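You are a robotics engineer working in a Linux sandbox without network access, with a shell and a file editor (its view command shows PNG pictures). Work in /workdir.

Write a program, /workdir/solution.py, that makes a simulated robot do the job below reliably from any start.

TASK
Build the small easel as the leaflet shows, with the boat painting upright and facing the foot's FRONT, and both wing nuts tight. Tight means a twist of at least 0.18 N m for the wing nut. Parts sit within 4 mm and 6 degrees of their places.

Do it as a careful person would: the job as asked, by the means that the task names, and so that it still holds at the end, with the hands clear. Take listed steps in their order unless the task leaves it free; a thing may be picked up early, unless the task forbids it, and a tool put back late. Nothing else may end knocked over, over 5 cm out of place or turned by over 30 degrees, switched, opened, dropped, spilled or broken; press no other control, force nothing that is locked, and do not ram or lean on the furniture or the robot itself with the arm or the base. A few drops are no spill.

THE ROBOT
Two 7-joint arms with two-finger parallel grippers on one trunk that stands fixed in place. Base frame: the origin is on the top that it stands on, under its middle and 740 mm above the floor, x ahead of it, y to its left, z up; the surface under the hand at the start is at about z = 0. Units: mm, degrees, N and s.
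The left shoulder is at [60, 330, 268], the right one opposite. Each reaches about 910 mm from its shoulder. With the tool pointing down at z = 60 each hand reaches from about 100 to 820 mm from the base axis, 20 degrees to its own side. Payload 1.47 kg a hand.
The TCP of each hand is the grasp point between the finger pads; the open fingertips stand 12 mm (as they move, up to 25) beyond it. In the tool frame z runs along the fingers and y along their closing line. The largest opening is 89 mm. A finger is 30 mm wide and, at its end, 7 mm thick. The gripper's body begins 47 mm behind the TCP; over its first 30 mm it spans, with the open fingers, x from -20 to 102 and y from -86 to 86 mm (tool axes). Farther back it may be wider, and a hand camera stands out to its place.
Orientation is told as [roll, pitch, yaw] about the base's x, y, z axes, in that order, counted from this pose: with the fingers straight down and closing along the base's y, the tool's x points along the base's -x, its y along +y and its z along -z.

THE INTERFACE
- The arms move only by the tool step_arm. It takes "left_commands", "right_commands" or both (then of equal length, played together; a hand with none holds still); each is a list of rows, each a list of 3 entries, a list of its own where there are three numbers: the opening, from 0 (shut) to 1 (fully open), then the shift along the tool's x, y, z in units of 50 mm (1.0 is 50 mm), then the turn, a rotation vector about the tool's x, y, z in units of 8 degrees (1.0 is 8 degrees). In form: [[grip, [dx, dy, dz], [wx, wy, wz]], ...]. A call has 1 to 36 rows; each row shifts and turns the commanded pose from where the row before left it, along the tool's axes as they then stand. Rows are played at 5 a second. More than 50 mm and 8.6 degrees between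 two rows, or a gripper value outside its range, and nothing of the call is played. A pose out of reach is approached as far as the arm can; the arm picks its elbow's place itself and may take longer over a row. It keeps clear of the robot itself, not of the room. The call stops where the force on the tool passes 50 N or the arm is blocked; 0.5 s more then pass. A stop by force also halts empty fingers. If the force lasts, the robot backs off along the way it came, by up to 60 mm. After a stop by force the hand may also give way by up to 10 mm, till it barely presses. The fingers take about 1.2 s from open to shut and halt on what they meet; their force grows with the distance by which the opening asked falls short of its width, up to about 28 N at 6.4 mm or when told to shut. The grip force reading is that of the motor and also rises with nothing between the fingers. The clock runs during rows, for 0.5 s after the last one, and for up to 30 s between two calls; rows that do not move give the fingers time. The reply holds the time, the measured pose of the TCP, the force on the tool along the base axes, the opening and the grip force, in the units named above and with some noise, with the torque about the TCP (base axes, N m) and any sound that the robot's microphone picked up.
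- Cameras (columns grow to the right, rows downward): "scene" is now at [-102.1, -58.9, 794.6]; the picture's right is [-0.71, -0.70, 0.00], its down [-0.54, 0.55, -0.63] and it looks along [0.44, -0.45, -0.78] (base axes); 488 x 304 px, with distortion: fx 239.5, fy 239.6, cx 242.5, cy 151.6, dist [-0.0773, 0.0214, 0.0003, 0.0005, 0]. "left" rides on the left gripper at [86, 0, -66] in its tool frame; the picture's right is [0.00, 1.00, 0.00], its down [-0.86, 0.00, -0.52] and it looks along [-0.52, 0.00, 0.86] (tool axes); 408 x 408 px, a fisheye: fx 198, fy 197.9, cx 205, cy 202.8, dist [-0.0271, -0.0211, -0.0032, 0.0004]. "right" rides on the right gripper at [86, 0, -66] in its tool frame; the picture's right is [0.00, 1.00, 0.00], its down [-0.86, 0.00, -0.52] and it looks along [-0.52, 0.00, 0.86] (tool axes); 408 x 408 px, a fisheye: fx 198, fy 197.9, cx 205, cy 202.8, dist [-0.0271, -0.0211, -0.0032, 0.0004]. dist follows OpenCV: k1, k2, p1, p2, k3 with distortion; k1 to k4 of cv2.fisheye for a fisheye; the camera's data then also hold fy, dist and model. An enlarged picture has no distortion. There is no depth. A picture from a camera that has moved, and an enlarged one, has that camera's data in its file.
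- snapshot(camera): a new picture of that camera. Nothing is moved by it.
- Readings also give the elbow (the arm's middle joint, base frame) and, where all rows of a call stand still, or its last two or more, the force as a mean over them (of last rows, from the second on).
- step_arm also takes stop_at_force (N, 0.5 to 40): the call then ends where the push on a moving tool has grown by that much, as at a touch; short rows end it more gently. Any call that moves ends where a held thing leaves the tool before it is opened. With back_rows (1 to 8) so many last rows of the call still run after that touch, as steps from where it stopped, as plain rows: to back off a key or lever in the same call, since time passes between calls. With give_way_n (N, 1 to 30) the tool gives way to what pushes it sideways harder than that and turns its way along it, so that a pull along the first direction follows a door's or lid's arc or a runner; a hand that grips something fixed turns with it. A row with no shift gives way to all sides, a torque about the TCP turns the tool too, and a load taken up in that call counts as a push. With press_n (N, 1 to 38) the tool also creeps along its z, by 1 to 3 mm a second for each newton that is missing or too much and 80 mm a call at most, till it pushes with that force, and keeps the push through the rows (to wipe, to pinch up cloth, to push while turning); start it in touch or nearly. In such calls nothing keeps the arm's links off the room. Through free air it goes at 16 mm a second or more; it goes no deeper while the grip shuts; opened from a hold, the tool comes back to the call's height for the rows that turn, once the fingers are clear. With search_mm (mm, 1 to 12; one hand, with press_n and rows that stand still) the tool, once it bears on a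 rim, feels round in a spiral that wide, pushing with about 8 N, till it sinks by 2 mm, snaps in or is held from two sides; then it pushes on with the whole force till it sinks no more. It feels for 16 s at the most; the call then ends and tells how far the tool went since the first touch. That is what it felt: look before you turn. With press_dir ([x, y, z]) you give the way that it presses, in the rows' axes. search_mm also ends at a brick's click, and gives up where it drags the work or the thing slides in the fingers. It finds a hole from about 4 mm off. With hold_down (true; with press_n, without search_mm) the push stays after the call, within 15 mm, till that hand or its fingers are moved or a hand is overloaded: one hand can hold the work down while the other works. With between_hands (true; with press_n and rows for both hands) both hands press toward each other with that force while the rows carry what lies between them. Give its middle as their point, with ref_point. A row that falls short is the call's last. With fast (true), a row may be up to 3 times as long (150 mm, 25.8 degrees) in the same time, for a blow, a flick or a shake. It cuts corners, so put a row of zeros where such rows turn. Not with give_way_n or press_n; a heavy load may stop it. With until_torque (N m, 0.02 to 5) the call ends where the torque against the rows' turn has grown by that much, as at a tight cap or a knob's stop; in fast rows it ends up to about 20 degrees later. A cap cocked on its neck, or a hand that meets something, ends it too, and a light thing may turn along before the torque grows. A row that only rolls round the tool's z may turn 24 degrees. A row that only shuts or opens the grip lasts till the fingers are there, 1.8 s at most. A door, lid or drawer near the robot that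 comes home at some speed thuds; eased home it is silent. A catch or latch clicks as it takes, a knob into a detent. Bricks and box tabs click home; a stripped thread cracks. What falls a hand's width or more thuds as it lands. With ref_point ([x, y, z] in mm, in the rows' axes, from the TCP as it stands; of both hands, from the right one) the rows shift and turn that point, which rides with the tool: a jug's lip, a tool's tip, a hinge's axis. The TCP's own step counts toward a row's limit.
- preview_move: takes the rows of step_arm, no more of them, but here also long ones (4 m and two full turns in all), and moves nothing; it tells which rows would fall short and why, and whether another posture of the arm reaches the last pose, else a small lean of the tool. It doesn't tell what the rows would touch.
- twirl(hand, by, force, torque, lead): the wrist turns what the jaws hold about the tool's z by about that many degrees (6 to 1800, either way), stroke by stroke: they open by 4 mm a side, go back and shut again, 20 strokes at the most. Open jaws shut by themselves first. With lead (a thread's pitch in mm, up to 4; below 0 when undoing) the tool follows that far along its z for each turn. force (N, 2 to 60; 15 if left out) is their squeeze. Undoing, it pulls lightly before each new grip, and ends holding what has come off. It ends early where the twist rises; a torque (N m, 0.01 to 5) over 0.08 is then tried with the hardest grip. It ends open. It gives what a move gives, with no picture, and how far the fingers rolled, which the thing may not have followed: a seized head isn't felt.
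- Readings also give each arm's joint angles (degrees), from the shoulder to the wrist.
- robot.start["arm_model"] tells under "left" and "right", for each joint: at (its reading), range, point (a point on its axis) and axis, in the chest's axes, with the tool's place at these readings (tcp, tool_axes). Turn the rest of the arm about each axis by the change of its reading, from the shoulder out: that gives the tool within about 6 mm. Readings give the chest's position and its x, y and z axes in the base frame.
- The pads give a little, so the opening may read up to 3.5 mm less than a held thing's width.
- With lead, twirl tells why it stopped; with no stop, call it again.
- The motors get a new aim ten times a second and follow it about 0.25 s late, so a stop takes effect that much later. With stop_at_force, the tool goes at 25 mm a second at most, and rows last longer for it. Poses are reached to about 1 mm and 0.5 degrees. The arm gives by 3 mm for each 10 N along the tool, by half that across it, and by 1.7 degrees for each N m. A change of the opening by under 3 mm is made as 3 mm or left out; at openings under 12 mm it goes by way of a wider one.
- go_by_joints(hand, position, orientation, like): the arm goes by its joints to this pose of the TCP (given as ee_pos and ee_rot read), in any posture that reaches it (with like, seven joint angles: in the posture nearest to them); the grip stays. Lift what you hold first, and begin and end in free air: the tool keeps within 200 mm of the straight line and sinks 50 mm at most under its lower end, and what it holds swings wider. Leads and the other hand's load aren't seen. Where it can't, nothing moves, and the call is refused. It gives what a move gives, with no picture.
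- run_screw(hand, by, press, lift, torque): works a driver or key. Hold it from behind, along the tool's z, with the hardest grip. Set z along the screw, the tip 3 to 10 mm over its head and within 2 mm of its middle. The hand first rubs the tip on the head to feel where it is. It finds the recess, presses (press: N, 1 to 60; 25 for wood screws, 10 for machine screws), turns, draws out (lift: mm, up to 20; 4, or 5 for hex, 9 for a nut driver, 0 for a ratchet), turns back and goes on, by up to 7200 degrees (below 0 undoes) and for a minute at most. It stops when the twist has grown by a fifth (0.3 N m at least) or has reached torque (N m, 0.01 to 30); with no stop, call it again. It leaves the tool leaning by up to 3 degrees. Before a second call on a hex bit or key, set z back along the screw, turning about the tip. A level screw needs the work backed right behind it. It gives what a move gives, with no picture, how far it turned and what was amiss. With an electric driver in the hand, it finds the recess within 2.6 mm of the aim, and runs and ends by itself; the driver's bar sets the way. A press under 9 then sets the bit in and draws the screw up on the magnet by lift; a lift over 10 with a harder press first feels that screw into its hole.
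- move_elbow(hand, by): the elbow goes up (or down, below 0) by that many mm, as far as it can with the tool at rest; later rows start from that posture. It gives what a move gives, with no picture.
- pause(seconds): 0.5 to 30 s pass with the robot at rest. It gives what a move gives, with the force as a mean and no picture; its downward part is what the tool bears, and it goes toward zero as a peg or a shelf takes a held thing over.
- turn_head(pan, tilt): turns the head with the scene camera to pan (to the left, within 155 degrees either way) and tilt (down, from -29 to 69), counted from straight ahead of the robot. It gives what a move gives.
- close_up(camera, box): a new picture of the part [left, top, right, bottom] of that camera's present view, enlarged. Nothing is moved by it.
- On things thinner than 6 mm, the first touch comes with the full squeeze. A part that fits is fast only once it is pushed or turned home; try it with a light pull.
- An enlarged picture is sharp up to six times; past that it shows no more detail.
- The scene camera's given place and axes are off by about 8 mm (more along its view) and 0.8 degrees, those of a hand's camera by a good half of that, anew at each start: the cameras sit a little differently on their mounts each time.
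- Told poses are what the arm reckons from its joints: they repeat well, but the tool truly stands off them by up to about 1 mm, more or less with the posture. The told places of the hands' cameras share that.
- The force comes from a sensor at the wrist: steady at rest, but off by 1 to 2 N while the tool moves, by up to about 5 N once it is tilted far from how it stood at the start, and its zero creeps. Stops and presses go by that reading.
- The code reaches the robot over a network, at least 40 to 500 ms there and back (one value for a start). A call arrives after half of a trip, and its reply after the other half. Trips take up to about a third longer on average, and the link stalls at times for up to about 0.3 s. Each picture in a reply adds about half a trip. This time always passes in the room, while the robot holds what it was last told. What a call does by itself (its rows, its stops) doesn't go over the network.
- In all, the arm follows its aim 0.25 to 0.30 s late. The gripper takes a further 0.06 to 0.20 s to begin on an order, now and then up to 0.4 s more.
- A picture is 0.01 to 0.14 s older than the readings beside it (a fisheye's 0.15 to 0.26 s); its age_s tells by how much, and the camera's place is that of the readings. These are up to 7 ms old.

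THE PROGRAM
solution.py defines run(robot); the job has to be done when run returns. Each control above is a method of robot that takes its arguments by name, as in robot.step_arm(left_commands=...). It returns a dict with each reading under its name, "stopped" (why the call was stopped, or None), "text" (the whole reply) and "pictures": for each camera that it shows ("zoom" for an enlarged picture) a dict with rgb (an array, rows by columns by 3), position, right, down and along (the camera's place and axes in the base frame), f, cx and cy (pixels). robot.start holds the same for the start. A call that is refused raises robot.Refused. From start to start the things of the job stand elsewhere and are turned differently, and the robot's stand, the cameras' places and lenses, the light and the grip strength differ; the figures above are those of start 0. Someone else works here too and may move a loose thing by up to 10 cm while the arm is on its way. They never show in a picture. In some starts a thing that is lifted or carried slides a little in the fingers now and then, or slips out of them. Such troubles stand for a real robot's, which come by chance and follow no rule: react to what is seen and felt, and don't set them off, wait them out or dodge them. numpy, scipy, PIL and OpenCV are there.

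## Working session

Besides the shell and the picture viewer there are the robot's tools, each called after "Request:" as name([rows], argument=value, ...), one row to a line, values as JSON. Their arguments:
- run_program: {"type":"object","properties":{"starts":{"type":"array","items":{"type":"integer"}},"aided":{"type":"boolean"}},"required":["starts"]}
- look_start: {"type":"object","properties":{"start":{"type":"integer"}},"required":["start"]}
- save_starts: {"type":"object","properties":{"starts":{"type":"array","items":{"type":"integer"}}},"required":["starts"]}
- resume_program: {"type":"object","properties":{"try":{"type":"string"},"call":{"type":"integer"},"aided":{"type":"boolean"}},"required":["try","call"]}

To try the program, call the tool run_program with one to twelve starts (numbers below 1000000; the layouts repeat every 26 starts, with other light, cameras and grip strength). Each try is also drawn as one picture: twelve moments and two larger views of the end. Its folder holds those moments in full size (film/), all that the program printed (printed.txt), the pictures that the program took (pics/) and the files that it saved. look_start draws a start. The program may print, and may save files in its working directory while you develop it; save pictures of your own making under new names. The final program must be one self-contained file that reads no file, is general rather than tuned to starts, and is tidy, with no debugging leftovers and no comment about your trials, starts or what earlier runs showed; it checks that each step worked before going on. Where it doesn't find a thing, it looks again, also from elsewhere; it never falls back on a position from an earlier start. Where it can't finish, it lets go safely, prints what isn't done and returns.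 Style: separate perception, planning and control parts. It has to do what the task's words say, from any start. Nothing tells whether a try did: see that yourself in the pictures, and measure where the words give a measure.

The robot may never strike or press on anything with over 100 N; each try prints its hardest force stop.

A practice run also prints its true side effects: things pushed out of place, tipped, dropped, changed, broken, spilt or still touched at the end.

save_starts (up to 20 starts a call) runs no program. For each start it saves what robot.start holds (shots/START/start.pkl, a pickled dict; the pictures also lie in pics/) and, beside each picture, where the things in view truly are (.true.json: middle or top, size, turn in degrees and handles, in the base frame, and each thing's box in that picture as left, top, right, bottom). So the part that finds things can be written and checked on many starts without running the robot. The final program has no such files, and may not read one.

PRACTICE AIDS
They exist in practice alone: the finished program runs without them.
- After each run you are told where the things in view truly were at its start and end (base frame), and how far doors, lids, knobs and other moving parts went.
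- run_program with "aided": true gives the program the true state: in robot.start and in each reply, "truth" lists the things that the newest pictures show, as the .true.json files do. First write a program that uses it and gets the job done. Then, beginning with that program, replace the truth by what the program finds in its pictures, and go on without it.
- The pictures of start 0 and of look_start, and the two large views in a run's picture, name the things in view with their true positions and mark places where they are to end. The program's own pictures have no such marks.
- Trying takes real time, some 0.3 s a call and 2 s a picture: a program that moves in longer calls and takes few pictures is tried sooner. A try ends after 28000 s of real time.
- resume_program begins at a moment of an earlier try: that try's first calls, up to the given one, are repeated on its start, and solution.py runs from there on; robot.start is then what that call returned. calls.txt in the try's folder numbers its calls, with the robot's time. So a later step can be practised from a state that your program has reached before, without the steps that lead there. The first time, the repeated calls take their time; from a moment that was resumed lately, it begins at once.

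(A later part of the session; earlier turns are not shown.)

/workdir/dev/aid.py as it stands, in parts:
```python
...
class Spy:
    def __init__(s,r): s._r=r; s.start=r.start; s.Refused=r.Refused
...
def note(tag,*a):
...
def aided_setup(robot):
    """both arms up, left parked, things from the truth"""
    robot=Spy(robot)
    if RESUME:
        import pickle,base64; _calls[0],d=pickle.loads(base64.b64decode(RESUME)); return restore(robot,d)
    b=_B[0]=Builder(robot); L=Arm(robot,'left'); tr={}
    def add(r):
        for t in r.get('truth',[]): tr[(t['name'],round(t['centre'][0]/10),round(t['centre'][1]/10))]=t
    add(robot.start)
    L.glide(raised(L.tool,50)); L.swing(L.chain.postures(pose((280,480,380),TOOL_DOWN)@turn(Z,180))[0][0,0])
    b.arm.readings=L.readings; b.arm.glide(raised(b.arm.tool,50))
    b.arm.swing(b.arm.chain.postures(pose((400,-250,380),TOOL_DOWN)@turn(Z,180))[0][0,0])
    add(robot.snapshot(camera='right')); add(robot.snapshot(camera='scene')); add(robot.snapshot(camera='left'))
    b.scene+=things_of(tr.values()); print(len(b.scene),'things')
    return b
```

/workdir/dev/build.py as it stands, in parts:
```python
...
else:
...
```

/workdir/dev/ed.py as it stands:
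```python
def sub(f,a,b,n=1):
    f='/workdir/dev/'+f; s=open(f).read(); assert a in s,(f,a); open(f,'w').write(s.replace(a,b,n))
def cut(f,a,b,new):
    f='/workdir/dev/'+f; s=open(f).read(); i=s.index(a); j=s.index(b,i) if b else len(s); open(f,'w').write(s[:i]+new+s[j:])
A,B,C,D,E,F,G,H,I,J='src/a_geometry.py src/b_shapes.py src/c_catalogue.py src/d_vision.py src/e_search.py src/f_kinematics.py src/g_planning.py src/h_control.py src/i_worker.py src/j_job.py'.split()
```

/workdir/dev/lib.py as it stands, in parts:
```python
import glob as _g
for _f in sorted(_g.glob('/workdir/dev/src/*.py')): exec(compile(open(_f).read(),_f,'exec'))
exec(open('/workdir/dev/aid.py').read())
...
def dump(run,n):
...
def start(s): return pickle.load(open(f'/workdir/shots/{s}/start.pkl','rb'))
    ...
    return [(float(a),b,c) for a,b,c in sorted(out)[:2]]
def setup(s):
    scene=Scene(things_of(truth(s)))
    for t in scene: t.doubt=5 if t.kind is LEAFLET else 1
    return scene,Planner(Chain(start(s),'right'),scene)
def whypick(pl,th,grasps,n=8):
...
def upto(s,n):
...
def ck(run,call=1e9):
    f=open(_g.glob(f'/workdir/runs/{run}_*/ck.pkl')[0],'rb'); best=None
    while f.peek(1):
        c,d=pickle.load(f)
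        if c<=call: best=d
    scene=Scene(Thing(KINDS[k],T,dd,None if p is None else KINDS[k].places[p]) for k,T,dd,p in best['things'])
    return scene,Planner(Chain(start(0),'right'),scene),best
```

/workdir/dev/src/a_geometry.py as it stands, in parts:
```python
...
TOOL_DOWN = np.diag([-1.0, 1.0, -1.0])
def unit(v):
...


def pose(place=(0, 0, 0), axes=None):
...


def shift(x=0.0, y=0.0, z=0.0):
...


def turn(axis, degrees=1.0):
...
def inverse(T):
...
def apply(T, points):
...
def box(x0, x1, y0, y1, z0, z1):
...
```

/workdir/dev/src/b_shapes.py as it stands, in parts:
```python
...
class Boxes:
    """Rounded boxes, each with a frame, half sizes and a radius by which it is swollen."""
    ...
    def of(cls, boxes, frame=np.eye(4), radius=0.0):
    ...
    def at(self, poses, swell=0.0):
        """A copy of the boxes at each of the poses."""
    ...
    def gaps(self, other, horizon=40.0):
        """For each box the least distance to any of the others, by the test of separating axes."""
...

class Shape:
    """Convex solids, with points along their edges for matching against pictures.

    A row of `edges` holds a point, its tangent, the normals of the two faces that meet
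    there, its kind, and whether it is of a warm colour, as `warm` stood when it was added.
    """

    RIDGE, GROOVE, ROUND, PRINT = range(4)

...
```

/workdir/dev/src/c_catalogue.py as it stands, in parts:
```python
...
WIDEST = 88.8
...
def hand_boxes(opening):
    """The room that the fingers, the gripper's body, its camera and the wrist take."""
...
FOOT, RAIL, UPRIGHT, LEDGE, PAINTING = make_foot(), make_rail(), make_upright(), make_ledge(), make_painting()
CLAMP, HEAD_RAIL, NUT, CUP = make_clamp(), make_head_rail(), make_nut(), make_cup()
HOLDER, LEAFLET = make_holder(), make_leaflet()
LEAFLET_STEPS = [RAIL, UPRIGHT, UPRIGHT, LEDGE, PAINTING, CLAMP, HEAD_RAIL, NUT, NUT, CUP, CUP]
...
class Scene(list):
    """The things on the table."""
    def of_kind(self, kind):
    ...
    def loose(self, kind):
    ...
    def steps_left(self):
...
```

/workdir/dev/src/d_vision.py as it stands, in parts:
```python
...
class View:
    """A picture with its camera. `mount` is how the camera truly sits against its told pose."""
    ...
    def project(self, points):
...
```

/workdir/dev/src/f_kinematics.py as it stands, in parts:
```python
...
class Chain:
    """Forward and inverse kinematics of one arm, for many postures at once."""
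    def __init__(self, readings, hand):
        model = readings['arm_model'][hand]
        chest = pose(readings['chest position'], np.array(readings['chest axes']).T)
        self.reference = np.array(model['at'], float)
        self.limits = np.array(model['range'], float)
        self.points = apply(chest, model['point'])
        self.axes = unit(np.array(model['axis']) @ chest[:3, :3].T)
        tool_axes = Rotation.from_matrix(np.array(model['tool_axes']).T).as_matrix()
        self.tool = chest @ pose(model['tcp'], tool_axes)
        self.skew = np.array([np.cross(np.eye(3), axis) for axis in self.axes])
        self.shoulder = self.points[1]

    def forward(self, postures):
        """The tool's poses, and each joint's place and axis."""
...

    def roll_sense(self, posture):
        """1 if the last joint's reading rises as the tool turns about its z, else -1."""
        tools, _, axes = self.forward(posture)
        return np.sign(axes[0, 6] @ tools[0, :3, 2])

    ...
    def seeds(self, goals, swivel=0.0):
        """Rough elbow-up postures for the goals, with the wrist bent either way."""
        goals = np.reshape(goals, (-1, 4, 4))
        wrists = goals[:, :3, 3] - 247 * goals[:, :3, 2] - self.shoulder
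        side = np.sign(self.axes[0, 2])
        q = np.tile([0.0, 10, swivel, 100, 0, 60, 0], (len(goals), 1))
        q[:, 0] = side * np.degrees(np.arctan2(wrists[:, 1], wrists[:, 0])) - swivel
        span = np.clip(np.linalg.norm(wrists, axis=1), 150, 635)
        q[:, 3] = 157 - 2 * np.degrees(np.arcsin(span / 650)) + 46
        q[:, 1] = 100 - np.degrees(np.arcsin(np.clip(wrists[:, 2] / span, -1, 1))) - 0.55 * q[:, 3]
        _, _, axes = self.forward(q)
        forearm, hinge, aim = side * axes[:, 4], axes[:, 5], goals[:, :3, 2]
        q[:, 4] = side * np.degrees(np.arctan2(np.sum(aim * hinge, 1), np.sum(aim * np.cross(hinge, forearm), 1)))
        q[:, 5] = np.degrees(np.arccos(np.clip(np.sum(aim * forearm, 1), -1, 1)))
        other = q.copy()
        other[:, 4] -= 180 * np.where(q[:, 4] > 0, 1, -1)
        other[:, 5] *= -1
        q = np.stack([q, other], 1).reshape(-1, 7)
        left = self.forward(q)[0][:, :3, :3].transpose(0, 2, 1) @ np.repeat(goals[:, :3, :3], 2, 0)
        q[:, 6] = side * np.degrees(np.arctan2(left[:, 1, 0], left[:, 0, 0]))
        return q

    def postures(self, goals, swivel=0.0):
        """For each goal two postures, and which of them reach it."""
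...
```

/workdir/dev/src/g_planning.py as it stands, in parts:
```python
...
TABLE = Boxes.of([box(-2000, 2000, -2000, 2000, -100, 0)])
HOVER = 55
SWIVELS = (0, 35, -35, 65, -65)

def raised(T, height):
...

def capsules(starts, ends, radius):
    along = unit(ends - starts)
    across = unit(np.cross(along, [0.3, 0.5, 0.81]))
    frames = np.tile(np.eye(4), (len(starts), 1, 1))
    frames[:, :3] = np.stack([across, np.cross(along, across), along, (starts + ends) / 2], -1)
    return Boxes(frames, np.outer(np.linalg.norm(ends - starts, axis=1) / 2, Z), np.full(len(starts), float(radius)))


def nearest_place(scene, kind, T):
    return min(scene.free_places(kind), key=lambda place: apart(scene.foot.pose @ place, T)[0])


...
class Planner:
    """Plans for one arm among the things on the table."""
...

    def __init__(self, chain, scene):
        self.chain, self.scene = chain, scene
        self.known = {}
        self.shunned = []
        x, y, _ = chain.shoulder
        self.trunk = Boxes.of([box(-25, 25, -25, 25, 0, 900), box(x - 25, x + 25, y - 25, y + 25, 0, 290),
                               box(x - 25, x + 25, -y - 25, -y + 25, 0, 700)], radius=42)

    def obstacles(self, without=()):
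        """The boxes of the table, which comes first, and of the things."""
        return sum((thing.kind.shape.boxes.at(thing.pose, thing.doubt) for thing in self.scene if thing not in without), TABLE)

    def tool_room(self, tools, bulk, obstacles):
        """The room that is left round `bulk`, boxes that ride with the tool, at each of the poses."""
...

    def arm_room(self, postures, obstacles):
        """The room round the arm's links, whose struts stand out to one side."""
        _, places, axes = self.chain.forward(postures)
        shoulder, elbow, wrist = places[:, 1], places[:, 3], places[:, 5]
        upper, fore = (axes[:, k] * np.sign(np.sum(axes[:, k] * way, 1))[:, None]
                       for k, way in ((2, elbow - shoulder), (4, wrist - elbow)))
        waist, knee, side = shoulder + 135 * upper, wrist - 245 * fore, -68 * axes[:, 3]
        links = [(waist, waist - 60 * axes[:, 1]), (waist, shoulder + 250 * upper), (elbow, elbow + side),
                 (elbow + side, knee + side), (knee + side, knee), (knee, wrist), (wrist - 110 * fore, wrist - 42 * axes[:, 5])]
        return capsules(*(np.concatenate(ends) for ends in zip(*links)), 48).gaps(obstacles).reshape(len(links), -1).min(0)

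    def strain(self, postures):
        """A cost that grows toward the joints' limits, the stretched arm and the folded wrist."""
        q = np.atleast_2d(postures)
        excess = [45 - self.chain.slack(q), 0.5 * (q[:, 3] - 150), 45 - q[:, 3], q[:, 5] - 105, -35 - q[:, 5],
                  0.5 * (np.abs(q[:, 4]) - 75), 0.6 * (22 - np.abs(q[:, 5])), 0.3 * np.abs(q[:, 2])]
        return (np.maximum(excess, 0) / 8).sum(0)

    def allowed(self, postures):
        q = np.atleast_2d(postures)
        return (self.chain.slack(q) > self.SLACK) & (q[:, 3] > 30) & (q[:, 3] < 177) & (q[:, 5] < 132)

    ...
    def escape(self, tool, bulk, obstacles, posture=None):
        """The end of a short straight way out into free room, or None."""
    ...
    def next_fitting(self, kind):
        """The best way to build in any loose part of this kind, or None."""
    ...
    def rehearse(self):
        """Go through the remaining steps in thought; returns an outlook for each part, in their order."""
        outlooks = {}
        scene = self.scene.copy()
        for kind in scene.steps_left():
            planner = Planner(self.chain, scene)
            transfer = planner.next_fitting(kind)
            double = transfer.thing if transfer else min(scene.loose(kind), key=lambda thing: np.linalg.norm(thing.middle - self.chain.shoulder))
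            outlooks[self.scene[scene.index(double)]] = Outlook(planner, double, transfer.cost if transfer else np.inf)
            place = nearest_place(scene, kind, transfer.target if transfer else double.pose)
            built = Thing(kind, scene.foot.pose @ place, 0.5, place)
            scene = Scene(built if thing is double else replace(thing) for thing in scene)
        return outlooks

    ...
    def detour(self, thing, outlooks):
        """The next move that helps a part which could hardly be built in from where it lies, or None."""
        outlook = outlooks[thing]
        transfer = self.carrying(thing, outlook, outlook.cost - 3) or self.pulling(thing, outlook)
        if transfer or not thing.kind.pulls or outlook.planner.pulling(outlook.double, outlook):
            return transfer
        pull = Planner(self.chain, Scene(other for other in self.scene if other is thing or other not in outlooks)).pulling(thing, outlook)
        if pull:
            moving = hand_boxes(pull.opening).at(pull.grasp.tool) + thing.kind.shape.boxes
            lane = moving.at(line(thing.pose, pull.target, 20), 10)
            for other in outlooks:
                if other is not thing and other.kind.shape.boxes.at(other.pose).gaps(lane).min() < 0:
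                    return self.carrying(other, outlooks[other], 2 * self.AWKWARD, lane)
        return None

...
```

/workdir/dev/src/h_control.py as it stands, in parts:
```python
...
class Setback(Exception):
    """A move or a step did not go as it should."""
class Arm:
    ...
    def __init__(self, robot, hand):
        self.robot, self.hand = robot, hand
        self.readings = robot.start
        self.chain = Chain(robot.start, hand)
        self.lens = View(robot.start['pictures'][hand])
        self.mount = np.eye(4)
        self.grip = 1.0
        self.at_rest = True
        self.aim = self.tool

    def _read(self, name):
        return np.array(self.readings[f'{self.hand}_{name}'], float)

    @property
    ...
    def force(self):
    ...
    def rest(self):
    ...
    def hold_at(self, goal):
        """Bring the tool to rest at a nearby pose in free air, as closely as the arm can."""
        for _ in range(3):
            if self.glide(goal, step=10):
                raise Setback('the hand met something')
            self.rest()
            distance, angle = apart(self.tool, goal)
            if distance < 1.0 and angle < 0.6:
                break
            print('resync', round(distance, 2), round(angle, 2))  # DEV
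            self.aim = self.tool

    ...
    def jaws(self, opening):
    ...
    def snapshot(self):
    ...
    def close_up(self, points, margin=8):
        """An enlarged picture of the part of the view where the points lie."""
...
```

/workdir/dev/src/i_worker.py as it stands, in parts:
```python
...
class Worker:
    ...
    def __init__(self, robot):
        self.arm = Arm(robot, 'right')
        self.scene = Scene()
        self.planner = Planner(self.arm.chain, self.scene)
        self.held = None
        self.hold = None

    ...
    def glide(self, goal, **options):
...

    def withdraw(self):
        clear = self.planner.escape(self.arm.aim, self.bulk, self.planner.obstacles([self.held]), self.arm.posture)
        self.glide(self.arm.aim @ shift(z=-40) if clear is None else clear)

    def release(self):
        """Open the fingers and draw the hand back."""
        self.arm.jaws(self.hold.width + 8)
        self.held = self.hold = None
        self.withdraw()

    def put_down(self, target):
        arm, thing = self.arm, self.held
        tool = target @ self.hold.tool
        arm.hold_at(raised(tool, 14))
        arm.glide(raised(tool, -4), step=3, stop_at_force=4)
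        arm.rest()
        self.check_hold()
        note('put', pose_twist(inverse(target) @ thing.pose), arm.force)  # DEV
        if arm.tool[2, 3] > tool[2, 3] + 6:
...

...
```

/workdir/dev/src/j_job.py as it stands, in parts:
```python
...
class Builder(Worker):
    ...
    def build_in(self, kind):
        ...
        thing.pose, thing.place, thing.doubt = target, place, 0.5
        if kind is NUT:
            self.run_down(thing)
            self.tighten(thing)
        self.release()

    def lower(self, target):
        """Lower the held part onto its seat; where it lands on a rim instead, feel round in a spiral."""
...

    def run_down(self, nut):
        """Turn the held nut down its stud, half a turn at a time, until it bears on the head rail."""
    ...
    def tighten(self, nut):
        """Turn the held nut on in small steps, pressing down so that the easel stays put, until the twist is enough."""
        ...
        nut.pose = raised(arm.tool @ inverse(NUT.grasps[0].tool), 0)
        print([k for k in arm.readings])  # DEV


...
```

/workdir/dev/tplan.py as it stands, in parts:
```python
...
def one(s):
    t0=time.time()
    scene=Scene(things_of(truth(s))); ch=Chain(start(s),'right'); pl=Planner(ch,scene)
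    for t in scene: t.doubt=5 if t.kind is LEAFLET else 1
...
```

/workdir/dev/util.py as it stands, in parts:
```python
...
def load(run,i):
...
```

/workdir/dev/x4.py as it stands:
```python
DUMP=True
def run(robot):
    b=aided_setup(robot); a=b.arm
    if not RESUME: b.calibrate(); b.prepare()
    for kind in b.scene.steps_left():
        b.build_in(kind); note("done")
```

```bash
cd /workdir/dev; cat > /tmp/e.py <<'EOF'
import sys; sys.path.insert(0,'/workdir/dev')
from ed import *
cut(G,"def capsules(","def nearest_place","")
sub(B,"class Shape:",'''def capsules(starts, ends, radius):
    along = unit(ends - starts)
    across = unit(np.cross(along, [0.3, 0.5, 0.81]))
    frames = np.tile(np.eye(4), (len(starts), 1, 1))
    frames[:, :3] = np.stack([across, np.cross(along, across), along, (starts + ends) / 2], -1)
    return Boxes(frames, np.outer(np.linalg.norm(ends - starts, axis=1) / 2, Z), np.full(len(starts), float(radius)))


class Shape:''')
cut(G,"    def arm_room(","    def strain(",'''    def arm_room(self, postures, obstacles):
        """The room round the arm's links in each of the postures."""
        count = len(np.atleast_2d(postures))
        return self.chain.links(postures).gaps(obstacles + self.trunk[1:]).reshape(-1, count).min(0)

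''')
sub(F,"    def roll_sense(",'''    def links(self, postures):
        """The room that the links take; their housings and struts stand out to one side."""
        _, places, axes = self.forward(postures)
        shoulder, elbow, wrist = places[:, 1], places[:, 3], places[:, 5]
        upper, fore = (axes[:, k] * np.sign(np.sum(axes[:, k] * way, 1))[:, None]
                       for k, way in ((2, elbow - shoulder), (4, wrist - elbow)))
        waist, knee, side = shoulder + 135 * upper, wrist - 245 * fore, -68 * axes[:, 3]
        links = [(shoulder, shoulder - 85 * axes[:, 1]), (waist, waist - 60 * axes[:, 1]), (waist, shoulder + 250 * upper),
                 (elbow, elbow + side), (elbow + side, knee + side), (knee + side, knee), (knee, wrist),
                 (wrist - 110 * fore, wrist - 42 * axes[:, 5])]
        return capsules(*(np.concatenate(ends) for ends in zip(*links)), 48)

    def roll_sense(''')
cut(G,"    def __init__(self, chain, scene):","    def obstacles(",'''    def __init__(self, chain, trunk, scene):
        self.chain, self.trunk, self.scene = chain, trunk, scene
        self.known = {}
        self.shunned = []

''')
sub(G,"def nearest_place(",'''def trunk_boxes(working, idle):
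    """What the working arm must not meet of the robot: its own pedestal, the head's mast and the parked arm."""
    pedestals = [box(x - 22, x + 22, y - 22, y + 22, 0, z + 20) for x, y, z in (working.shoulder, idle.shoulder)]
    parked = idle.links(PARKED) + hand_boxes(WIDEST).at(idle.forward(PARKED)[0])
    return Boxes.of(pedestals + [box(-10, 10, -10, 10, 0, 900)], radius=42) + parked.at(np.eye(4), 18)


def nearest_place(''')
sub(G,"HOVER = 55\n","PARKED = np.array([-25.0, -30, 0, 105, 0, 105, -25])\nHOVER = 55\n")
sub(G,"Planner(self.chain, scene)","Planner(self.chain, self.trunk, scene)")
sub(G,"Planner(self.chain, Scene(","Planner(self.chain, self.trunk, Scene(")
sub(G,"(q[:, 3] < 177)","(q[:, 3] < 172) & (q[:, 1] > -80)")
sub(I,"""        self.arm = Arm(robot, 'right')
""","""        self.arm, self.idle = Arm(robot, 'right'), Arm(robot, 'left')
""")
sub(I,"Planner(self.arm.chain, self.scene)","Planner(self.arm.chain, trunk_boxes(self.arm.chain, self.idle.chain), self.scene)")
sub(H,"""                break
            print('resync'""","""                return
            print('resync'""")
sub(H,"""            self.aim = self.tool

    def swing""","""            self.aim = self.tool
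        if distance > 2.5 or angle > 1.5:
            raise Setback('the arm falls short of its aim')

    def swing""")
sub('aid.py',"L.swing(L.chain.postures(pose((280,480,380),TOOL_DOWN)@turn(Z,180))[0][0,0])","L.swing(PARKED)")
sub('lib.py',"Planner(Chain(start(s),'right'),scene)","planner(scene,s)")
sub('lib.py',"Planner(Chain(start(0),'right'),scene)","planner(scene)")
sub('lib.py',"def setup(s)","def planner(scene,s=0):\n    ch=Chain(start(s),'right'); return Planner(ch,trunk_boxes(ch,Chain(start(s),'left')),scene)\ndef setup(s)")
sub('tplan.py',"pl=Planner(ch,scene)","pl=planner(scene,s)")
EOF
python /tmp/e.py; cat > t.py <<'EOF'
from lib import *
out,ql=pickle.load(open('../runs/035_start2/probe.pkl','rb'))
L=Chain(start(2),'left'); print(L.forward(PARKED)[0][0],L.limits)
import lib; lib.PARKED[:]=ql
scene,pl=setup(2); ch=pl.chain
bad=np.array(['other arm' in t or 'no clear' in t for q,T,t in out])
g=np.array([min(pl.tool_room(T,hand_boxes(12),TABLE[:0])[0],pl.arm_room(q,TABLE[:0])[0]) for q,T,t in out])
print(np.sort(g[bad])[::-1][:10].round(),(g[~bad]<0).sum())
for i in np.nonzero(bad&(g>0))[0]: print(out[i][0].round(),out[i][1][:3,3].round(),out[i][2][28:200])
EOF
python t.py
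```

```text
[[  1.    -0.     0.   318.97]
 [ -0.    -1.     0.   450.56]
 [  0.    -0.    -1.   464.65]
 [  0.     0.     0.     1.  ]] [[-175.  175.]
 [-116.  118.]
 [-175.  175.]
 [  -3.  181.]
 [-175.  175.]
 [ -95.  178.]
 [-175.  175.]]
[ 15.  15.   7.   3. -10. -17. -18. -24. -29. -30.] 43
[  75.   19.    0.  122.   44.   46. -119.] [105. 169.  80.]  row 4 (row 4: the arm would meet the other arm; short by 85.0 mm and 30.0 degrees; another posture of the arm reaches the last pose)
[ -42.  -12.    0.  169. -146.  -11.  -56.] [ 247. -406.   30.]  row 4 (row 4: the arm would meet the robot's body; short by 12.0 mm and 3.0 degrees; no clear posture reaches the last pose from here; it does with the tool turned by [-6.
[  80.   13.    0.  131.   48.   42. -119.] [ 61. 137.  80.]  row 3, 4 (row 3: the arm would meet the other arm; short by 6.0 mm and 2.0 degrees; another posture of the arm reaches the last pose)
[  80.   17.    0.  126.   49.   39. -113.] [ 75. 176.  80.]  row 3, 4 (row 3: the arm would meet the other arm; short by 19.0 mm and 6.0 degrees; another posture of the arm reaches the last pose)
```

```bash
cd /workdir/dev; (OMP_NUM_THREADS=1 python tplan.py > tplan.out 2>&1 &) ; cat > x7.py <<'EOF'
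DUMP=True
def run(robot):
    b=aided_setup(robot); b.idle.swing(PARKED)
    for kind in b.scene.steps_left():
        b.build_in(kind); note("done")
EOF
python build.py x7.py @ 032 514
```

```text
checkpoint 514
1906 lines
```

Request:
resume_program(try="032_start2", call=514, aided=true)

```text
start 2: the program crashed; ended at 822 s after 2 calls; force stops 0; side effects: none; picture: runs/036_start2/film.png
truly, at the start (base frame, mm): easel foot middle [462.0, -218.0, 22.0], turned 146.0 degrees; notched back rail middle [445.0, 101.0, 13.0], turned 134.0 degrees; easel upright middle [643.0, -253.0, 7.0], turned 130.0 degrees; dipper cup middle [236.0, 176.0, 16.0], turned 131.0 degrees; easel upright middle [669.0, -309.0, 7.0], turned 133.0 degrees; dipper cup middle [128.0, -48.0, 16.0], turned -88.0 degrees; easel ledge middle [679.0, -408.0, 11.0], turned -138.0 degrees; small boat painting middle [233.0, -158.0, 68.0], turned 159.0 degrees; canvas clamp middle [364.0, -23.0, 11.0], turned -161.0 degrees; head rail middle [162.0, 51.0, 6.0], turned 145.0 degrees; wing nut middle [308.0, 71.0, 11.0], turned 171.0 degrees; wing nut middle [279.0, 121.0, 11.0], turned -142.0 degrees; leaflet middle [387.0, -536.0, 133.0], turned 142.0 degrees; canvas holder middle [233.0, -158.0, 15.0], turned 159.0 degrees
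truly, at the end (base frame, mm): easel foot middle [437.0, -195.0, 22.0], turned 123.0 degrees; notched back rail middle [391.0, -225.0, 17.0], turned 123.0 degrees; easel upright middle [480.0, -251.0, 125.0], turned -58.0 degrees; dipper cup middle [236.0, 176.0, 16.0], turned 131.0 degrees; easel upright middle [403.0, -134.0, 125.0], turned 122.0 degrees; dipper cup middle [128.0, -48.0, 16.0], turned -88.0 degrees; easel ledge middle [452.0, -186.0, 55.0], turned 123.0 degrees; small boat painting middle [456.0, -184.0, 116.0], turned 123.0 degrees; canvas clamp middle [450.0, -188.0, 179.0], turned 123.0 degrees; head rail middle [441.0, -192.0, 227.0], turned 124.0 degrees; wing nut middle [480.0, -251.0, 243.0], turned 50.0 degrees; wing nut middle [403.0, -134.0, 243.0], turned -110.0 degrees; canvas holder middle [233.0, -158.0, 15.0], turned 159.0 degrees; leaflet middle [387.0, -536.0, 133.0], turned 142.0 degrees
[515] plan dipper cup 1.0 1.29 59 [ 75.   4.   0. 134.   2.  72.   2.] [ 47.   3.   0. 133. -29.  64. -42.]
Traceback (most recent call last):
  File "solution.py", line 1906, in run
    b.build_in(kind); note("done")
    ~~~~~~~~~~^^^^^^
  File "solution.py", line 1749, in build_in
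    self.take(transfer)
    ~~~~~~~~~^^^^^^^^^^
  File "solution.py", line 1613, in take
    self.reach_round(transfer)
    ~~~~~~~~~~~~~~~~^^^^^^^^^^
  File "solution.py", line 1586, in reach_round
    self.travel(transfer.hover)
    ~~~~~~~~~~~^^^^^^^^^^^^^^^^
  File "solution.py", line 1494, in travel
    self.glide(departure)
    ~~~~~~~~~~^^^^^^^^^^^
  File "solution.py", line 1505, in glide
    raise Setback(f'the hand was stopped: {stopped}')
<run_path>.Setback: the hand was stopped: stopped in row 1 (right hand): the held thing left the tool; the commanded pose is now the measured one
```

```bash
cd /workdir/runs; tail -7 036_start2/calls.txt; sed -n 508,517p 032_start2/calls.txt; ls 036_start2 036_start2/film; cd ../dev; python -c "
import cv2,glob,numpy as np
im=cv2.imread('../runs/036_start2/film.png'); cv2.imwrite('m.png',im[:600])"
```

```text
510 811.8 s step_arm
511 812.9 s pause
512 813.8 s step_arm
513 815.6 s step_arm
514 816.7 s step_arm
515 818.0 s go_by_joints
516 821.6 s step_arm
508 810.4 s step_arm
509 811.5 s pause
510 812.4 s step_arm
511 813.5 s pause
512 814.5 s step_arm
513 815.9 s step_arm
514 817.0 s step_arm
515 819.4 s step_arm
516 821.2 s go_by_joints
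517 823.0 s go_by_joints
036_start2:
calls.txt
ck.pkl
film
film.png
printed.txt
solution.py

036_start2/film:
00_365s.png
01_386s.png
02_438s.png
03_465s.png
04_493s.png
05_548s.png
06_577s.png
07_648s.png
08_686s.png
09_722s.png
10_802s.png
11_822s.png
```

View /workdir/dev/m.png

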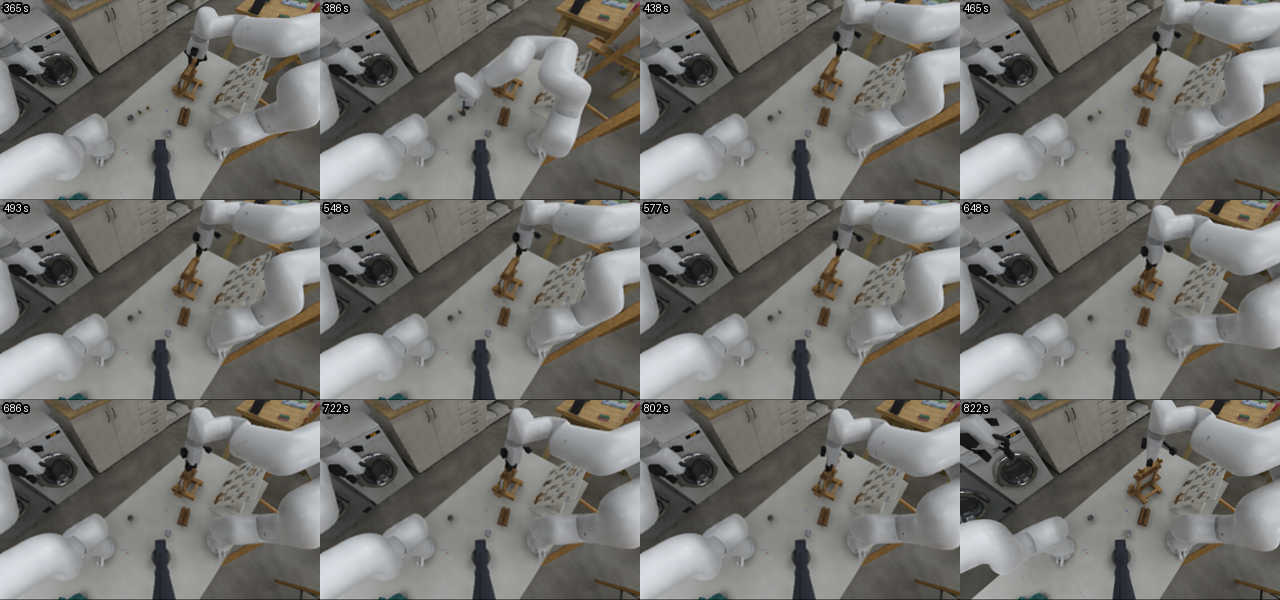

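```bash
cd /workdir/dev; cat > x7.py <<'EOF'
def run(robot):
    b=aided_setup(robot); arm=b.arm; arm.at_rest=False; arm.rest()
    print(arm.tool,arm.posture,arm.opening,arm.grip,arm.force,b.held,[(t.kind.name,t.middle) for t in b.scene.of_kind(NUT)])
    tr=b.planner.next_fitting(CUP); ob=b.planner.obstacles()
    print(b.planner.tool_room(arm.tool,b.bulk,ob), b.planner.way(arm.posture,tr.hover,b.bulk,ob)[0])
    cv2.imwrite('s.png',arm.snapshot().rgb[:,:,::-1])
EOF
python build.py x7.py @ 032 514; cat tplan.out
```

```text
checkpoint 514
1907 lines
```

Request:
resume_program(try="032_start2", call=514, aided=true)

```text
start 2: the program ran to its end; ended at 820 s after 2 calls; force stops 0; side effects: ez nut1 is still touched; picture: runs/037_start2/film.png
truly, at the start (base frame, mm): easel foot middle [462.0, -218.0, 22.0], turned 146.0 degrees; notched back rail middle [445.0, 101.0, 13.0], turned 134.0 degrees; easel upright middle [643.0, -253.0, 7.0], turned 130.0 degrees; dipper cup middle [236.0, 176.0, 16.0], turned 131.0 degrees; easel upright middle [669.0, -309.0, 7.0], turned 133.0 degrees; dipper cup middle [128.0, -48.0, 16.0], turned -88.0 degrees; easel ledge middle [679.0, -408.0, 11.0], turned -138.0 degrees; small boat painting middle [233.0, -158.0, 68.0], turned 159.0 degrees; canvas clamp middle [364.0, -23.0, 11.0], turned -161.0 degrees; head rail middle [162.0, 51.0, 6.0], turned 145.0 degrees; wing nut middle [308.0, 71.0, 11.0], turned 171.0 degrees; wing nut middle [279.0, 121.0, 11.0], turned -142.0 degrees; leaflet middle [387.0, -536.0, 133.0], turned 142.0 degrees; canvas holder middle [233.0, -158.0, 15.0], turned 159.0 degrees
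truly, at the end (base frame, mm): easel foot middle [435.0, -200.0, 31.0], turned 142.0 degrees; notched back rail middle [401.0, -243.0, 26.0], turned 142.0 degrees; easel upright middle [506.0, -248.0, 132.0], turned -39.0 degrees; dipper cup middle [236.0, 176.0, 16.0], turned 131.0 degrees; easel upright middle [397.0, -163.0, 153.0], turned 141.0 degrees; dipper cup middle [128.0, -48.0, 16.0], turned -88.0 degrees; easel ledge middle [451.0, -189.0, 72.0], turned 142.0 degrees; small boat painting middle [462.0, -192.0, 133.0], turned 142.0 degrees; canvas clamp middle [464.0, -204.0, 196.0], turned 142.0 degrees; head rail middle [462.0, -214.0, 244.0], turned 143.0 degrees; wing nut middle [520.0, -259.0, 249.0], turned 69.0 degrees; wing nut middle [411.0, -174.0, 270.0], turned -90.0 degrees; canvas holder middle [233.0, -158.0, 15.0], turned 159.0 degrees; leaflet middle [387.0, -536.0, 133.0], turned 142.0 degrees
[[  -0.3    -0.96   -0.01  410.7 ]
 [  -0.96    0.3    -0.   -173.5 ]
 [   0.      0.01   -1.    291.5 ]
 [   0.      0.      0.      1.  ]] [ -5.3 -20.2  25.2 124.5   8.8  74.5 123.3] 16.4 0.13513513513513514 [ 0.6 -0.2 -5.4] None [('wing nut', array([ 525.08, -252.93,  243.73])), ('wing nut', array([ 410.64, -172.67,  244.33]))]
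[11.03] [[  -0.3    -0.96   -0.01  410.34]
 [  -0.96    0.3    -0.   -173.3 ]
 [   0.      0.01   -1.    296.74]
 [   0.      0.      0.      1.  ]]
```

```bash
cd /workdir/dev; cat > /tmp/e.py <<'EOF'
import sys; sys.path.insert(0,'/workdir/dev')
from ed import *
cut(I,"    def withdraw(self):","    def put_down(",'''    def withdraw(self):
        clear = self.planner.escape(self.arm.aim, self.bulk, self.planner.obstacles([self.held]), self.arm.posture)
        self.glide(self.arm.aim @ shift(z=-40) if clear is None else clear, stop_at_force=4)

    def release(self, spare=8):
        """Open the fingers and draw the hand back."""
        self.arm.jaws(self.hold.width + spare)
        self.held = self.hold = None
        self.withdraw()

''')
cut(J,"        if kind is NUT:\n            self.run_down","    def lower(",'''        if kind is NUT:
            self.run_down(thing)
            self.tighten(thing)
        self.release(42 if kind is NUT else 8)

''')
sub(J,"        print([k for k in arm.readings])  # DEV\n","")
EOF
python /tmp/e.py; cat > x7.py <<'EOF'
DUMP=True
def run(robot):
    b=aided_setup(robot); b.idle.swing(PARKED); arm=b.arm
    thing=b.held
    arm.aim = raised(arm.aim,  - 0.3 * arm.force[2]); b.glide(raised(arm.aim, 3)); arm.rest(); print(arm.force)
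    thing.pose=arm.tool @ inverse(NUT.grasps[0].tool); b.release(42); note('done')
    for kind in b.scene.steps_left():
        b.build_in(kind); note("done")
EOF
python build.py x7.py @ 032 511; cat tplan.out
```

```text
checkpoint 511
1908 lines
```

Request:
resume_program(try="032_start2", call=511, aided=true)

```text
start 2: the program crashed; ended at 816 s after 2 calls; force stops 0; side effects: ez nut1 is still touched; picture: runs/038_start2/film.png
truly, at the start (base frame, mm): easel foot middle [462.0, -218.0, 22.0], turned 146.0 degrees; notched back rail middle [445.0, 101.0, 13.0], turned 134.0 degrees; easel upright middle [643.0, -253.0, 7.0], turned 130.0 degrees; dipper cup middle [236.0, 176.0, 16.0], turned 131.0 degrees; easel upright middle [669.0, -309.0, 7.0], turned 133.0 degrees; dipper cup middle [128.0, -48.0, 16.0], turned -88.0 degrees; easel ledge middle [679.0, -408.0, 11.0], turned -138.0 degrees; small boat painting middle [233.0, -158.0, 68.0], turned 159.0 degrees; canvas clamp middle [364.0, -23.0, 11.0], turned -161.0 degrees; head rail middle [162.0, 51.0, 6.0], turned 145.0 degrees; wing nut middle [308.0, 71.0, 11.0], turned 171.0 degrees; wing nut middle [279.0, 121.0, 11.0], turned -142.0 degrees; leaflet middle [387.0, -536.0, 133.0], turned 142.0 degrees; canvas holder middle [233.0, -158.0, 15.0], turned 159.0 degrees
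truly, at the end (base frame, mm): easel foot middle [464.0, -219.0, 22.0], turned 145.0 degrees; notched back rail middle [433.0, -264.0, 17.0], turned 145.0 degrees; easel upright middle [525.0, -254.0, 125.0], turned -36.0 degrees; dipper cup middle [236.0, 176.0, 16.0], turned 131.0 degrees; easel upright middle [410.0, -174.0, 125.0], turned 144.0 degrees; dipper cup middle [128.0, -48.0, 16.0], turned -88.0 degrees; easel ledge middle [475.0, -204.0, 55.0], turned 145.0 degrees; small boat painting middle [478.0, -200.0, 116.0], turned 145.0 degrees; canvas clamp middle [473.0, -207.0, 179.0], turned 145.0 degrees; head rail middle [467.0, -213.0, 227.0], turned 145.0 degrees; wing nut middle [525.0, -253.0, 243.0], turned 77.0 degrees; wing nut middle [411.0, -173.0, 243.0], turned -87.0 degrees; canvas holder middle [233.0, -158.0, 15.0], turned 159.0 degrees; leaflet middle [387.0, -536.0, 133.0], turned 142.0 degrees
Traceback (most recent call last):
  File "solution.py", line 1905, in run
    arm.aim = raised(arm.aim,  - 0.3 * arm.force[2]); b.glide(raised(arm.aim, 3)); arm.rest(); print(arm.force)
                                                      ~~~~~~~^^^^^^^^^^^^^^^^^^^^
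  File "solution.py", line 1503, in glide
    self.check_hold()
    ~~~~~~~~~~~~~~~^^
  File "solution.py", line 1580, in check_hold
    raise Setback(f'the {self.held.kind.name} is not between the fingers')
<run_path>.Setback: the wing nut is not between the fingers
```

```bash
cd /workdir/dev; cat tplan.out; ps aux | grep tplan | head; python build.py x4.py
```

```text
agent     4812  0.0  0.0   4320  2652 ?        S    19:43   0:00 grep tplan
1905 lines
```

```bash
cd /workdir/dev; pkill -f tplan.py; cat > t.py <<'EOF'
from lib import *
scene,pl=setup(0)
for t in scene: 
    if t.kind is FOOT: t.doubt=.5
for n in (0,1,3):
    sc,p=upto(0,n); kind=LEAFLET_STEPS[n]
    t0=time.time(); tr=p.next_fitting(kind); print(kind.name,tr and tr.cost,time.time()-t0)
    if tr is None:
        for th in sc.loose(kind): whypick(p,th,kind.grasps,3)
q=np.array([[0,0,0,90,0,90,0.]]); print(pl.chain.links(q).gaps(pl.obstacles()),pl.chain.links(q).gaps(pl.trunk[1:]))
for s in range(26):
    scene,pl=setup(s); 
    g=[pl.chain.links([a,0,0,90,0,90,0.])[:1].gaps(pl.obstacles())[0] for a in range(-60,90,15)]
    if min(g)<20: print(s,np.round(g))
EOF
OMP_NUM_THREADS=1 timeout 300 python t.py
```

```text
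back rail None 84.4848895072937
  pick 0.0 [ 0.  0. 29.] lean 0 3.7 [(4.0, 'table', 0), (14.0, 'painting', 11)] [ 50. -16.   0. 174.   0.  22.  49.] True [24.]
  pick 0.0 [ 0.  0. 29.] lean 0 3.7 [(4.0, 'table', 0), (16.0, 'dipper cup', 3)] [  50.  -16.    0.  174.    0.   22. -131.] True [23.]
  pick 1.0 [ 0.  0. 34.] lean 0 3.7 [(9.0, 'table', 0), (14.0, 'painting', 11)] [ 50. -18.   0. 174.   0.  24.  49.] True [24.]
upright 3.9712751107574187 2.159275531768799
ledge 4.823902611522197 0.3170344829559326
[-38.46  40.    40.    40.    40.    40.    40.    40.  ] [40. 40. 40. 40. 40. 40. 40. 40.]
0 [ -2. -20. -34. -44. -38. -18.   1.  19.  32.  39.]
1 [40. 40. 40. 40. 40. 40. 17.  4. 10. 14.]
8 [40. 40. 40. 40. 40. 39. 27. 19. 23. 32.]
9 [40. 40. 40. 40. 40. 40. 28. 15. 23. 28.]
23 [40. 40. 40. 40. 40. 18.  5.  1.  6. 15.]
```

```bash
cd /workdir/dev; cat > x7.py <<'EOF'
def run(robot):
    import pickle
    b=aided_setup(robot); arm=b.arm; L=b.idle; robot=arm.robot; out=[]
    def shot():
        r=robot.pause(seconds=.5); q=r['right_joint angles']
        out.append((q,robot.snapshot(camera='scene')['pictures']['scene'],robot.close_up(camera='scene',box=[170,70,330,230])['pictures']['zoom'],robot.snapshot(camera='left')['pictures']['left']))
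        pickle.dump(out,open('o.pkl','wb'))
    robot.turn_head(pan=-80,tilt=58)
    L.readings=robot.pause(seconds=.5); L.aim=L.tool
    T=pose((420,150,330))@turn(Z,-125)@pose(axes=TOOL_DOWN)@turn(Y,-90)@turn(Z,180)@turn(Y,-25)
    for T in (pose((420,100,330))@turn(Z,55)@pose(axes=TOOL_DOWN)@turn(Y,-50),):
        q,ok=L.chain.postures(T); print(q,ok); L.swing(q[0,0])
    for q1 in(30,0,-20,-45):
        arm.readings=robot.pause(seconds=.5)
        arm.swing(np.array([q1,-20,0,90,0,110,0.])); shot()
EOF
python build.py x7.py
```

```text
1914 lines
```

Request:
run_program(starts=[0], aided=true)

```text
start 0: the program ran to its end; ended at 43 s after 38 calls; force stops 0; side effects: none; picture: runs/039_start0/film.png
truly, at the start (base frame, mm): easel foot middle [441.0, -492.0, 22.0], turned 25.0 degrees; notched back rail middle [219.0, -142.0, 13.0], turned -179.0 degrees; easel upright middle [452.0, -644.0, 7.0], turned 94.0 degrees; dipper cup middle [225.0, -65.0, 16.0], turned 47.0 degrees; easel upright middle [368.0, -701.0, 7.0], turned 92.0 degrees; dipper cup middle [219.0, -243.0, 16.0], turned 154.0 degrees; easel ledge middle [424.0, -778.0, 11.0], turned -3.0 degrees; small boat painting middle [331.0, -249.0, 68.0], turned 95.0 degrees; canvas clamp middle [512.0, -327.0, 11.0], turned -177.0 degrees; head rail middle [493.0, -247.0, 6.0], turned 176.0 degrees; wing nut middle [590.0, -140.0, 9.0], turned 97.0 degrees; wing nut middle [497.0, -73.0, 11.0], turned 175.0 degrees; canvas holder middle [331.0, -249.0, 15.0], turned 95.0 degrees; leaflet middle [78.0, -636.0, 133.0], turned 84.0 degrees
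truly, at the end (base frame, mm): easel foot middle [441.0, -492.0, 22.0], turned 25.0 degrees; notched back rail middle [219.0, -142.0, 13.0], turned -179.0 degrees; easel upright middle [452.0, -644.0, 7.0], turned 94.0 degrees; dipper cup middle [225.0, -65.0, 16.0], turned 47.0 degrees; easel upright middle [368.0, -701.0, 7.0], turned 92.0 degrees; dipper cup middle [219.0, -243.0, 16.0], turned 154.0 degrees; easel ledge middle [424.0, -778.0, 11.0], turned -3.0 degrees; small boat painting middle [331.0, -249.0, 68.0], turned 95.0 degrees; canvas clamp middle [512.0, -327.0, 11.0], turned -177.0 degrees; head rail middle [493.0, -247.0, 6.0], turned 176.0 degrees; wing nut middle [590.0, -140.0, 9.0], turned 97.0 degrees; wing nut middle [497.0, -73.0, 11.0], turned 175.0 degrees
14 things
[[[ 57.14  -2.18   0.   112.39 -45.27  92.8  -60.49]
  [ 56.5   27.5    0.    82.32 134.47 -92.65 118.8 ]]] [[ True  True]]
```

```bash
cd /workdir/dev; cat > t.py <<'EOF'
from lib import *
out=pickle.load(open(_g.glob('../runs/039*/o.pkl')[0],'rb')); scene,pl=setup(0); leaf=scene.of_kind(LEAFLET)[0]
rows=[]
sph=unit(np.random.default_rng(0).normal(size=(300,3)))
for q,*pics in out:
    row=[]
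    for p in pics[1:]:
        v=View(p); k=380/v.size[1]; im=cv2.resize(v.rgb,None,fx=k,fy=k,interpolation=cv2.INTER_CUBIC)
        B=pl.chain.links(q)[:2]
        for F,h,r in zip(B.frames,B.halves,B.radii):
            P=np.vstack([apply(F,sph*r+Z*h[2]*s) for s in(1,-1)]); cv2.polylines(im,[cv2.convexHull((v.project(P)*k).astype(np.int32))],True,(255,0,0),1,cv2.LINE_AA)
        for s in leaf.kind.shape.solids: cv2.polylines(im,[cv2.convexHull((v.project(apply(leaf.pose,s))*k).astype(np.int32))],True,(0,0,255),1,cv2.LINE_AA)
        row.append(im[:380,:380])
    rows.append(np.vstack(row))
cv2.imwrite('m.png',np.hstack(rows)[:,:,::-1])
EOF
python t.py
```

```text
Traceback (most recent call last):
  File "/workdir/dev/t.py", line 2, in <module>
    out=pickle.load(open(_g.glob('../runs/039*/o.pkl')[0],'rb')); scene,pl=setup(0); leaf=scene.of_kind(LEAFLET)[0]
                         ^^
NameError: name '_g' is not defined
```

View /workdir/dev/m.png

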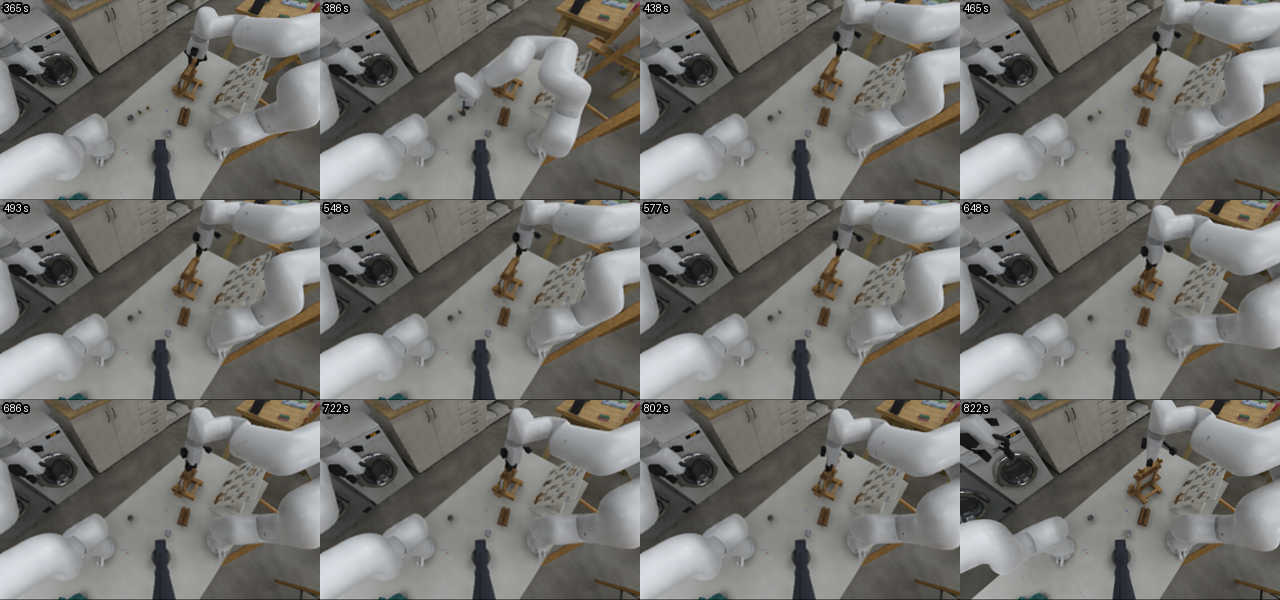

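```bash
cd /workdir/dev; sed -i "s/_g.glob('..\/runs\/039\*\/o.pkl')\[0\]/'..\/runs\/039_start0\/o.pkl'/" t.py; python t.py
```

```text
(no output)
```

View /workdir/dev/m.png

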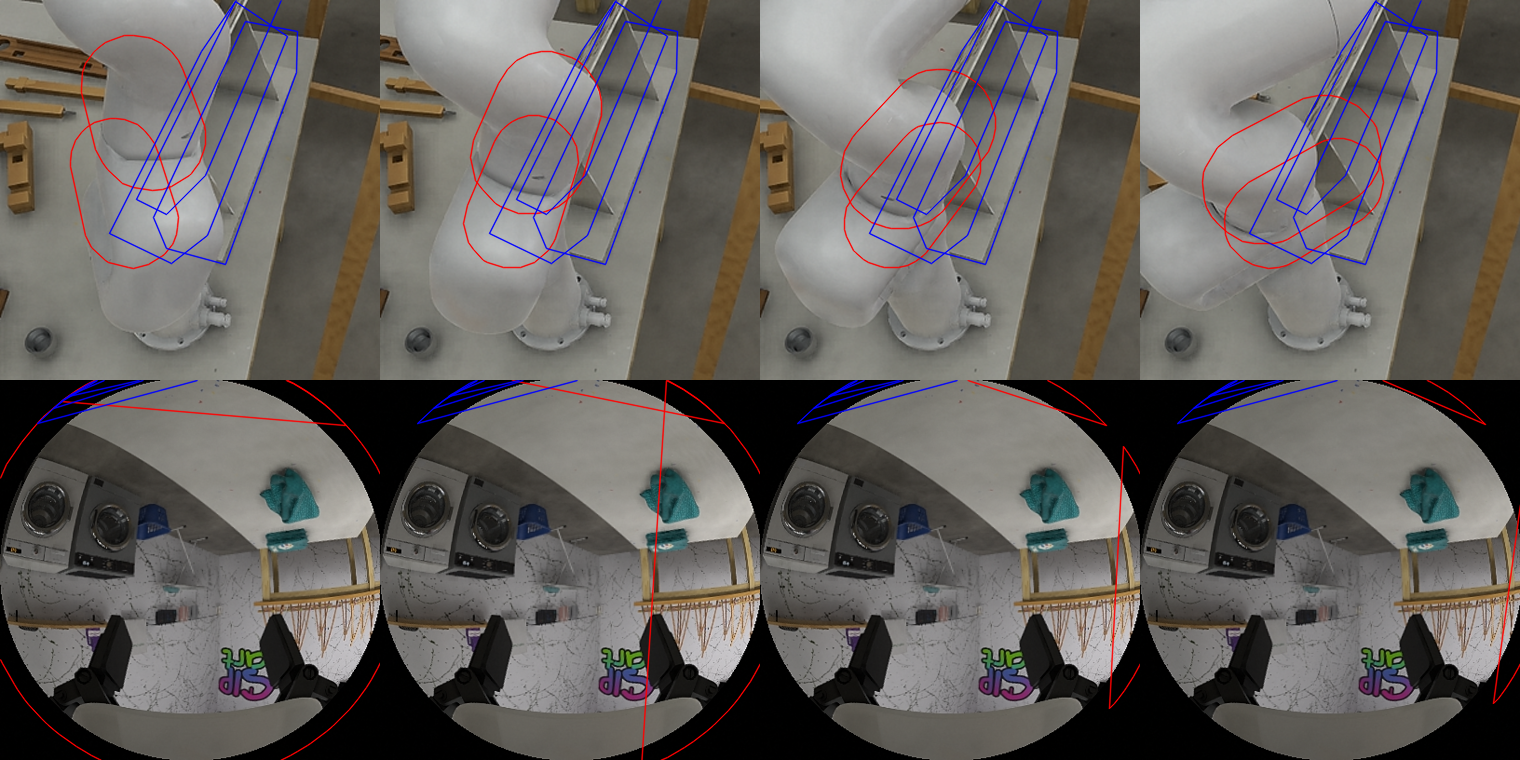

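```bash
cd /workdir/dev; cat > /tmp/e.py <<'EOF'
import sys; sys.path.insert(0,'/workdir/dev')
from ed import *
cut(F,"        waist, knee, side =","        return capsules(",'''        inward = axes * self.side
        waist, knee, strut = shoulder + 135 * upper, wrist - 245 * fore, -68 * inward[:, 3]
        links = [(shoulder, shoulder + 75 * inward[:, 1]), (waist, waist - 60 * inward[:, 1]), (waist, shoulder + 250 * upper),
                 (elbow, elbow + strut), (elbow + strut, knee + strut), (knee + strut, knee), (knee, wrist),
                 (wrist - 110 * fore, wrist - 42 * inward[:, 5])]
''')
sub(F,"        self.shoulder = self.points[1]\n","        self.shoulder = self.points[1]\n        self.side = np.sign(self.axes[0, 2])\n")
sub(F,"        side = np.sign(self.axes[0, 2])\n        q =","        side = self.side\n        q =")
sub(G,"(q[:, 3] < 172)","(q[:, 3] < 177)")
sub(G,"parked.at(np.eye(4), 18)","parked.at(np.eye(4), 22)")
EOF
python /tmp/e.py; cat > t.py <<'EOF'
from lib import *
for s in range(26):
    scene,pl=setup(s); 
    g=[pl.chain.links([a,0,0,90,0,90,0.])[:1].gaps(pl.obstacles())[0] for a in range(-60,90,15)]
    if min(g)<20: print(s,np.round(g))
EOF
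OMP_NUM_THREADS=1 timeout 300 python t.py; (OMP_NUM_THREADS=1 python tplan.py > tplan.out 2>&1 &) ; python build.py x4.py
```

```text
1907 lines
```

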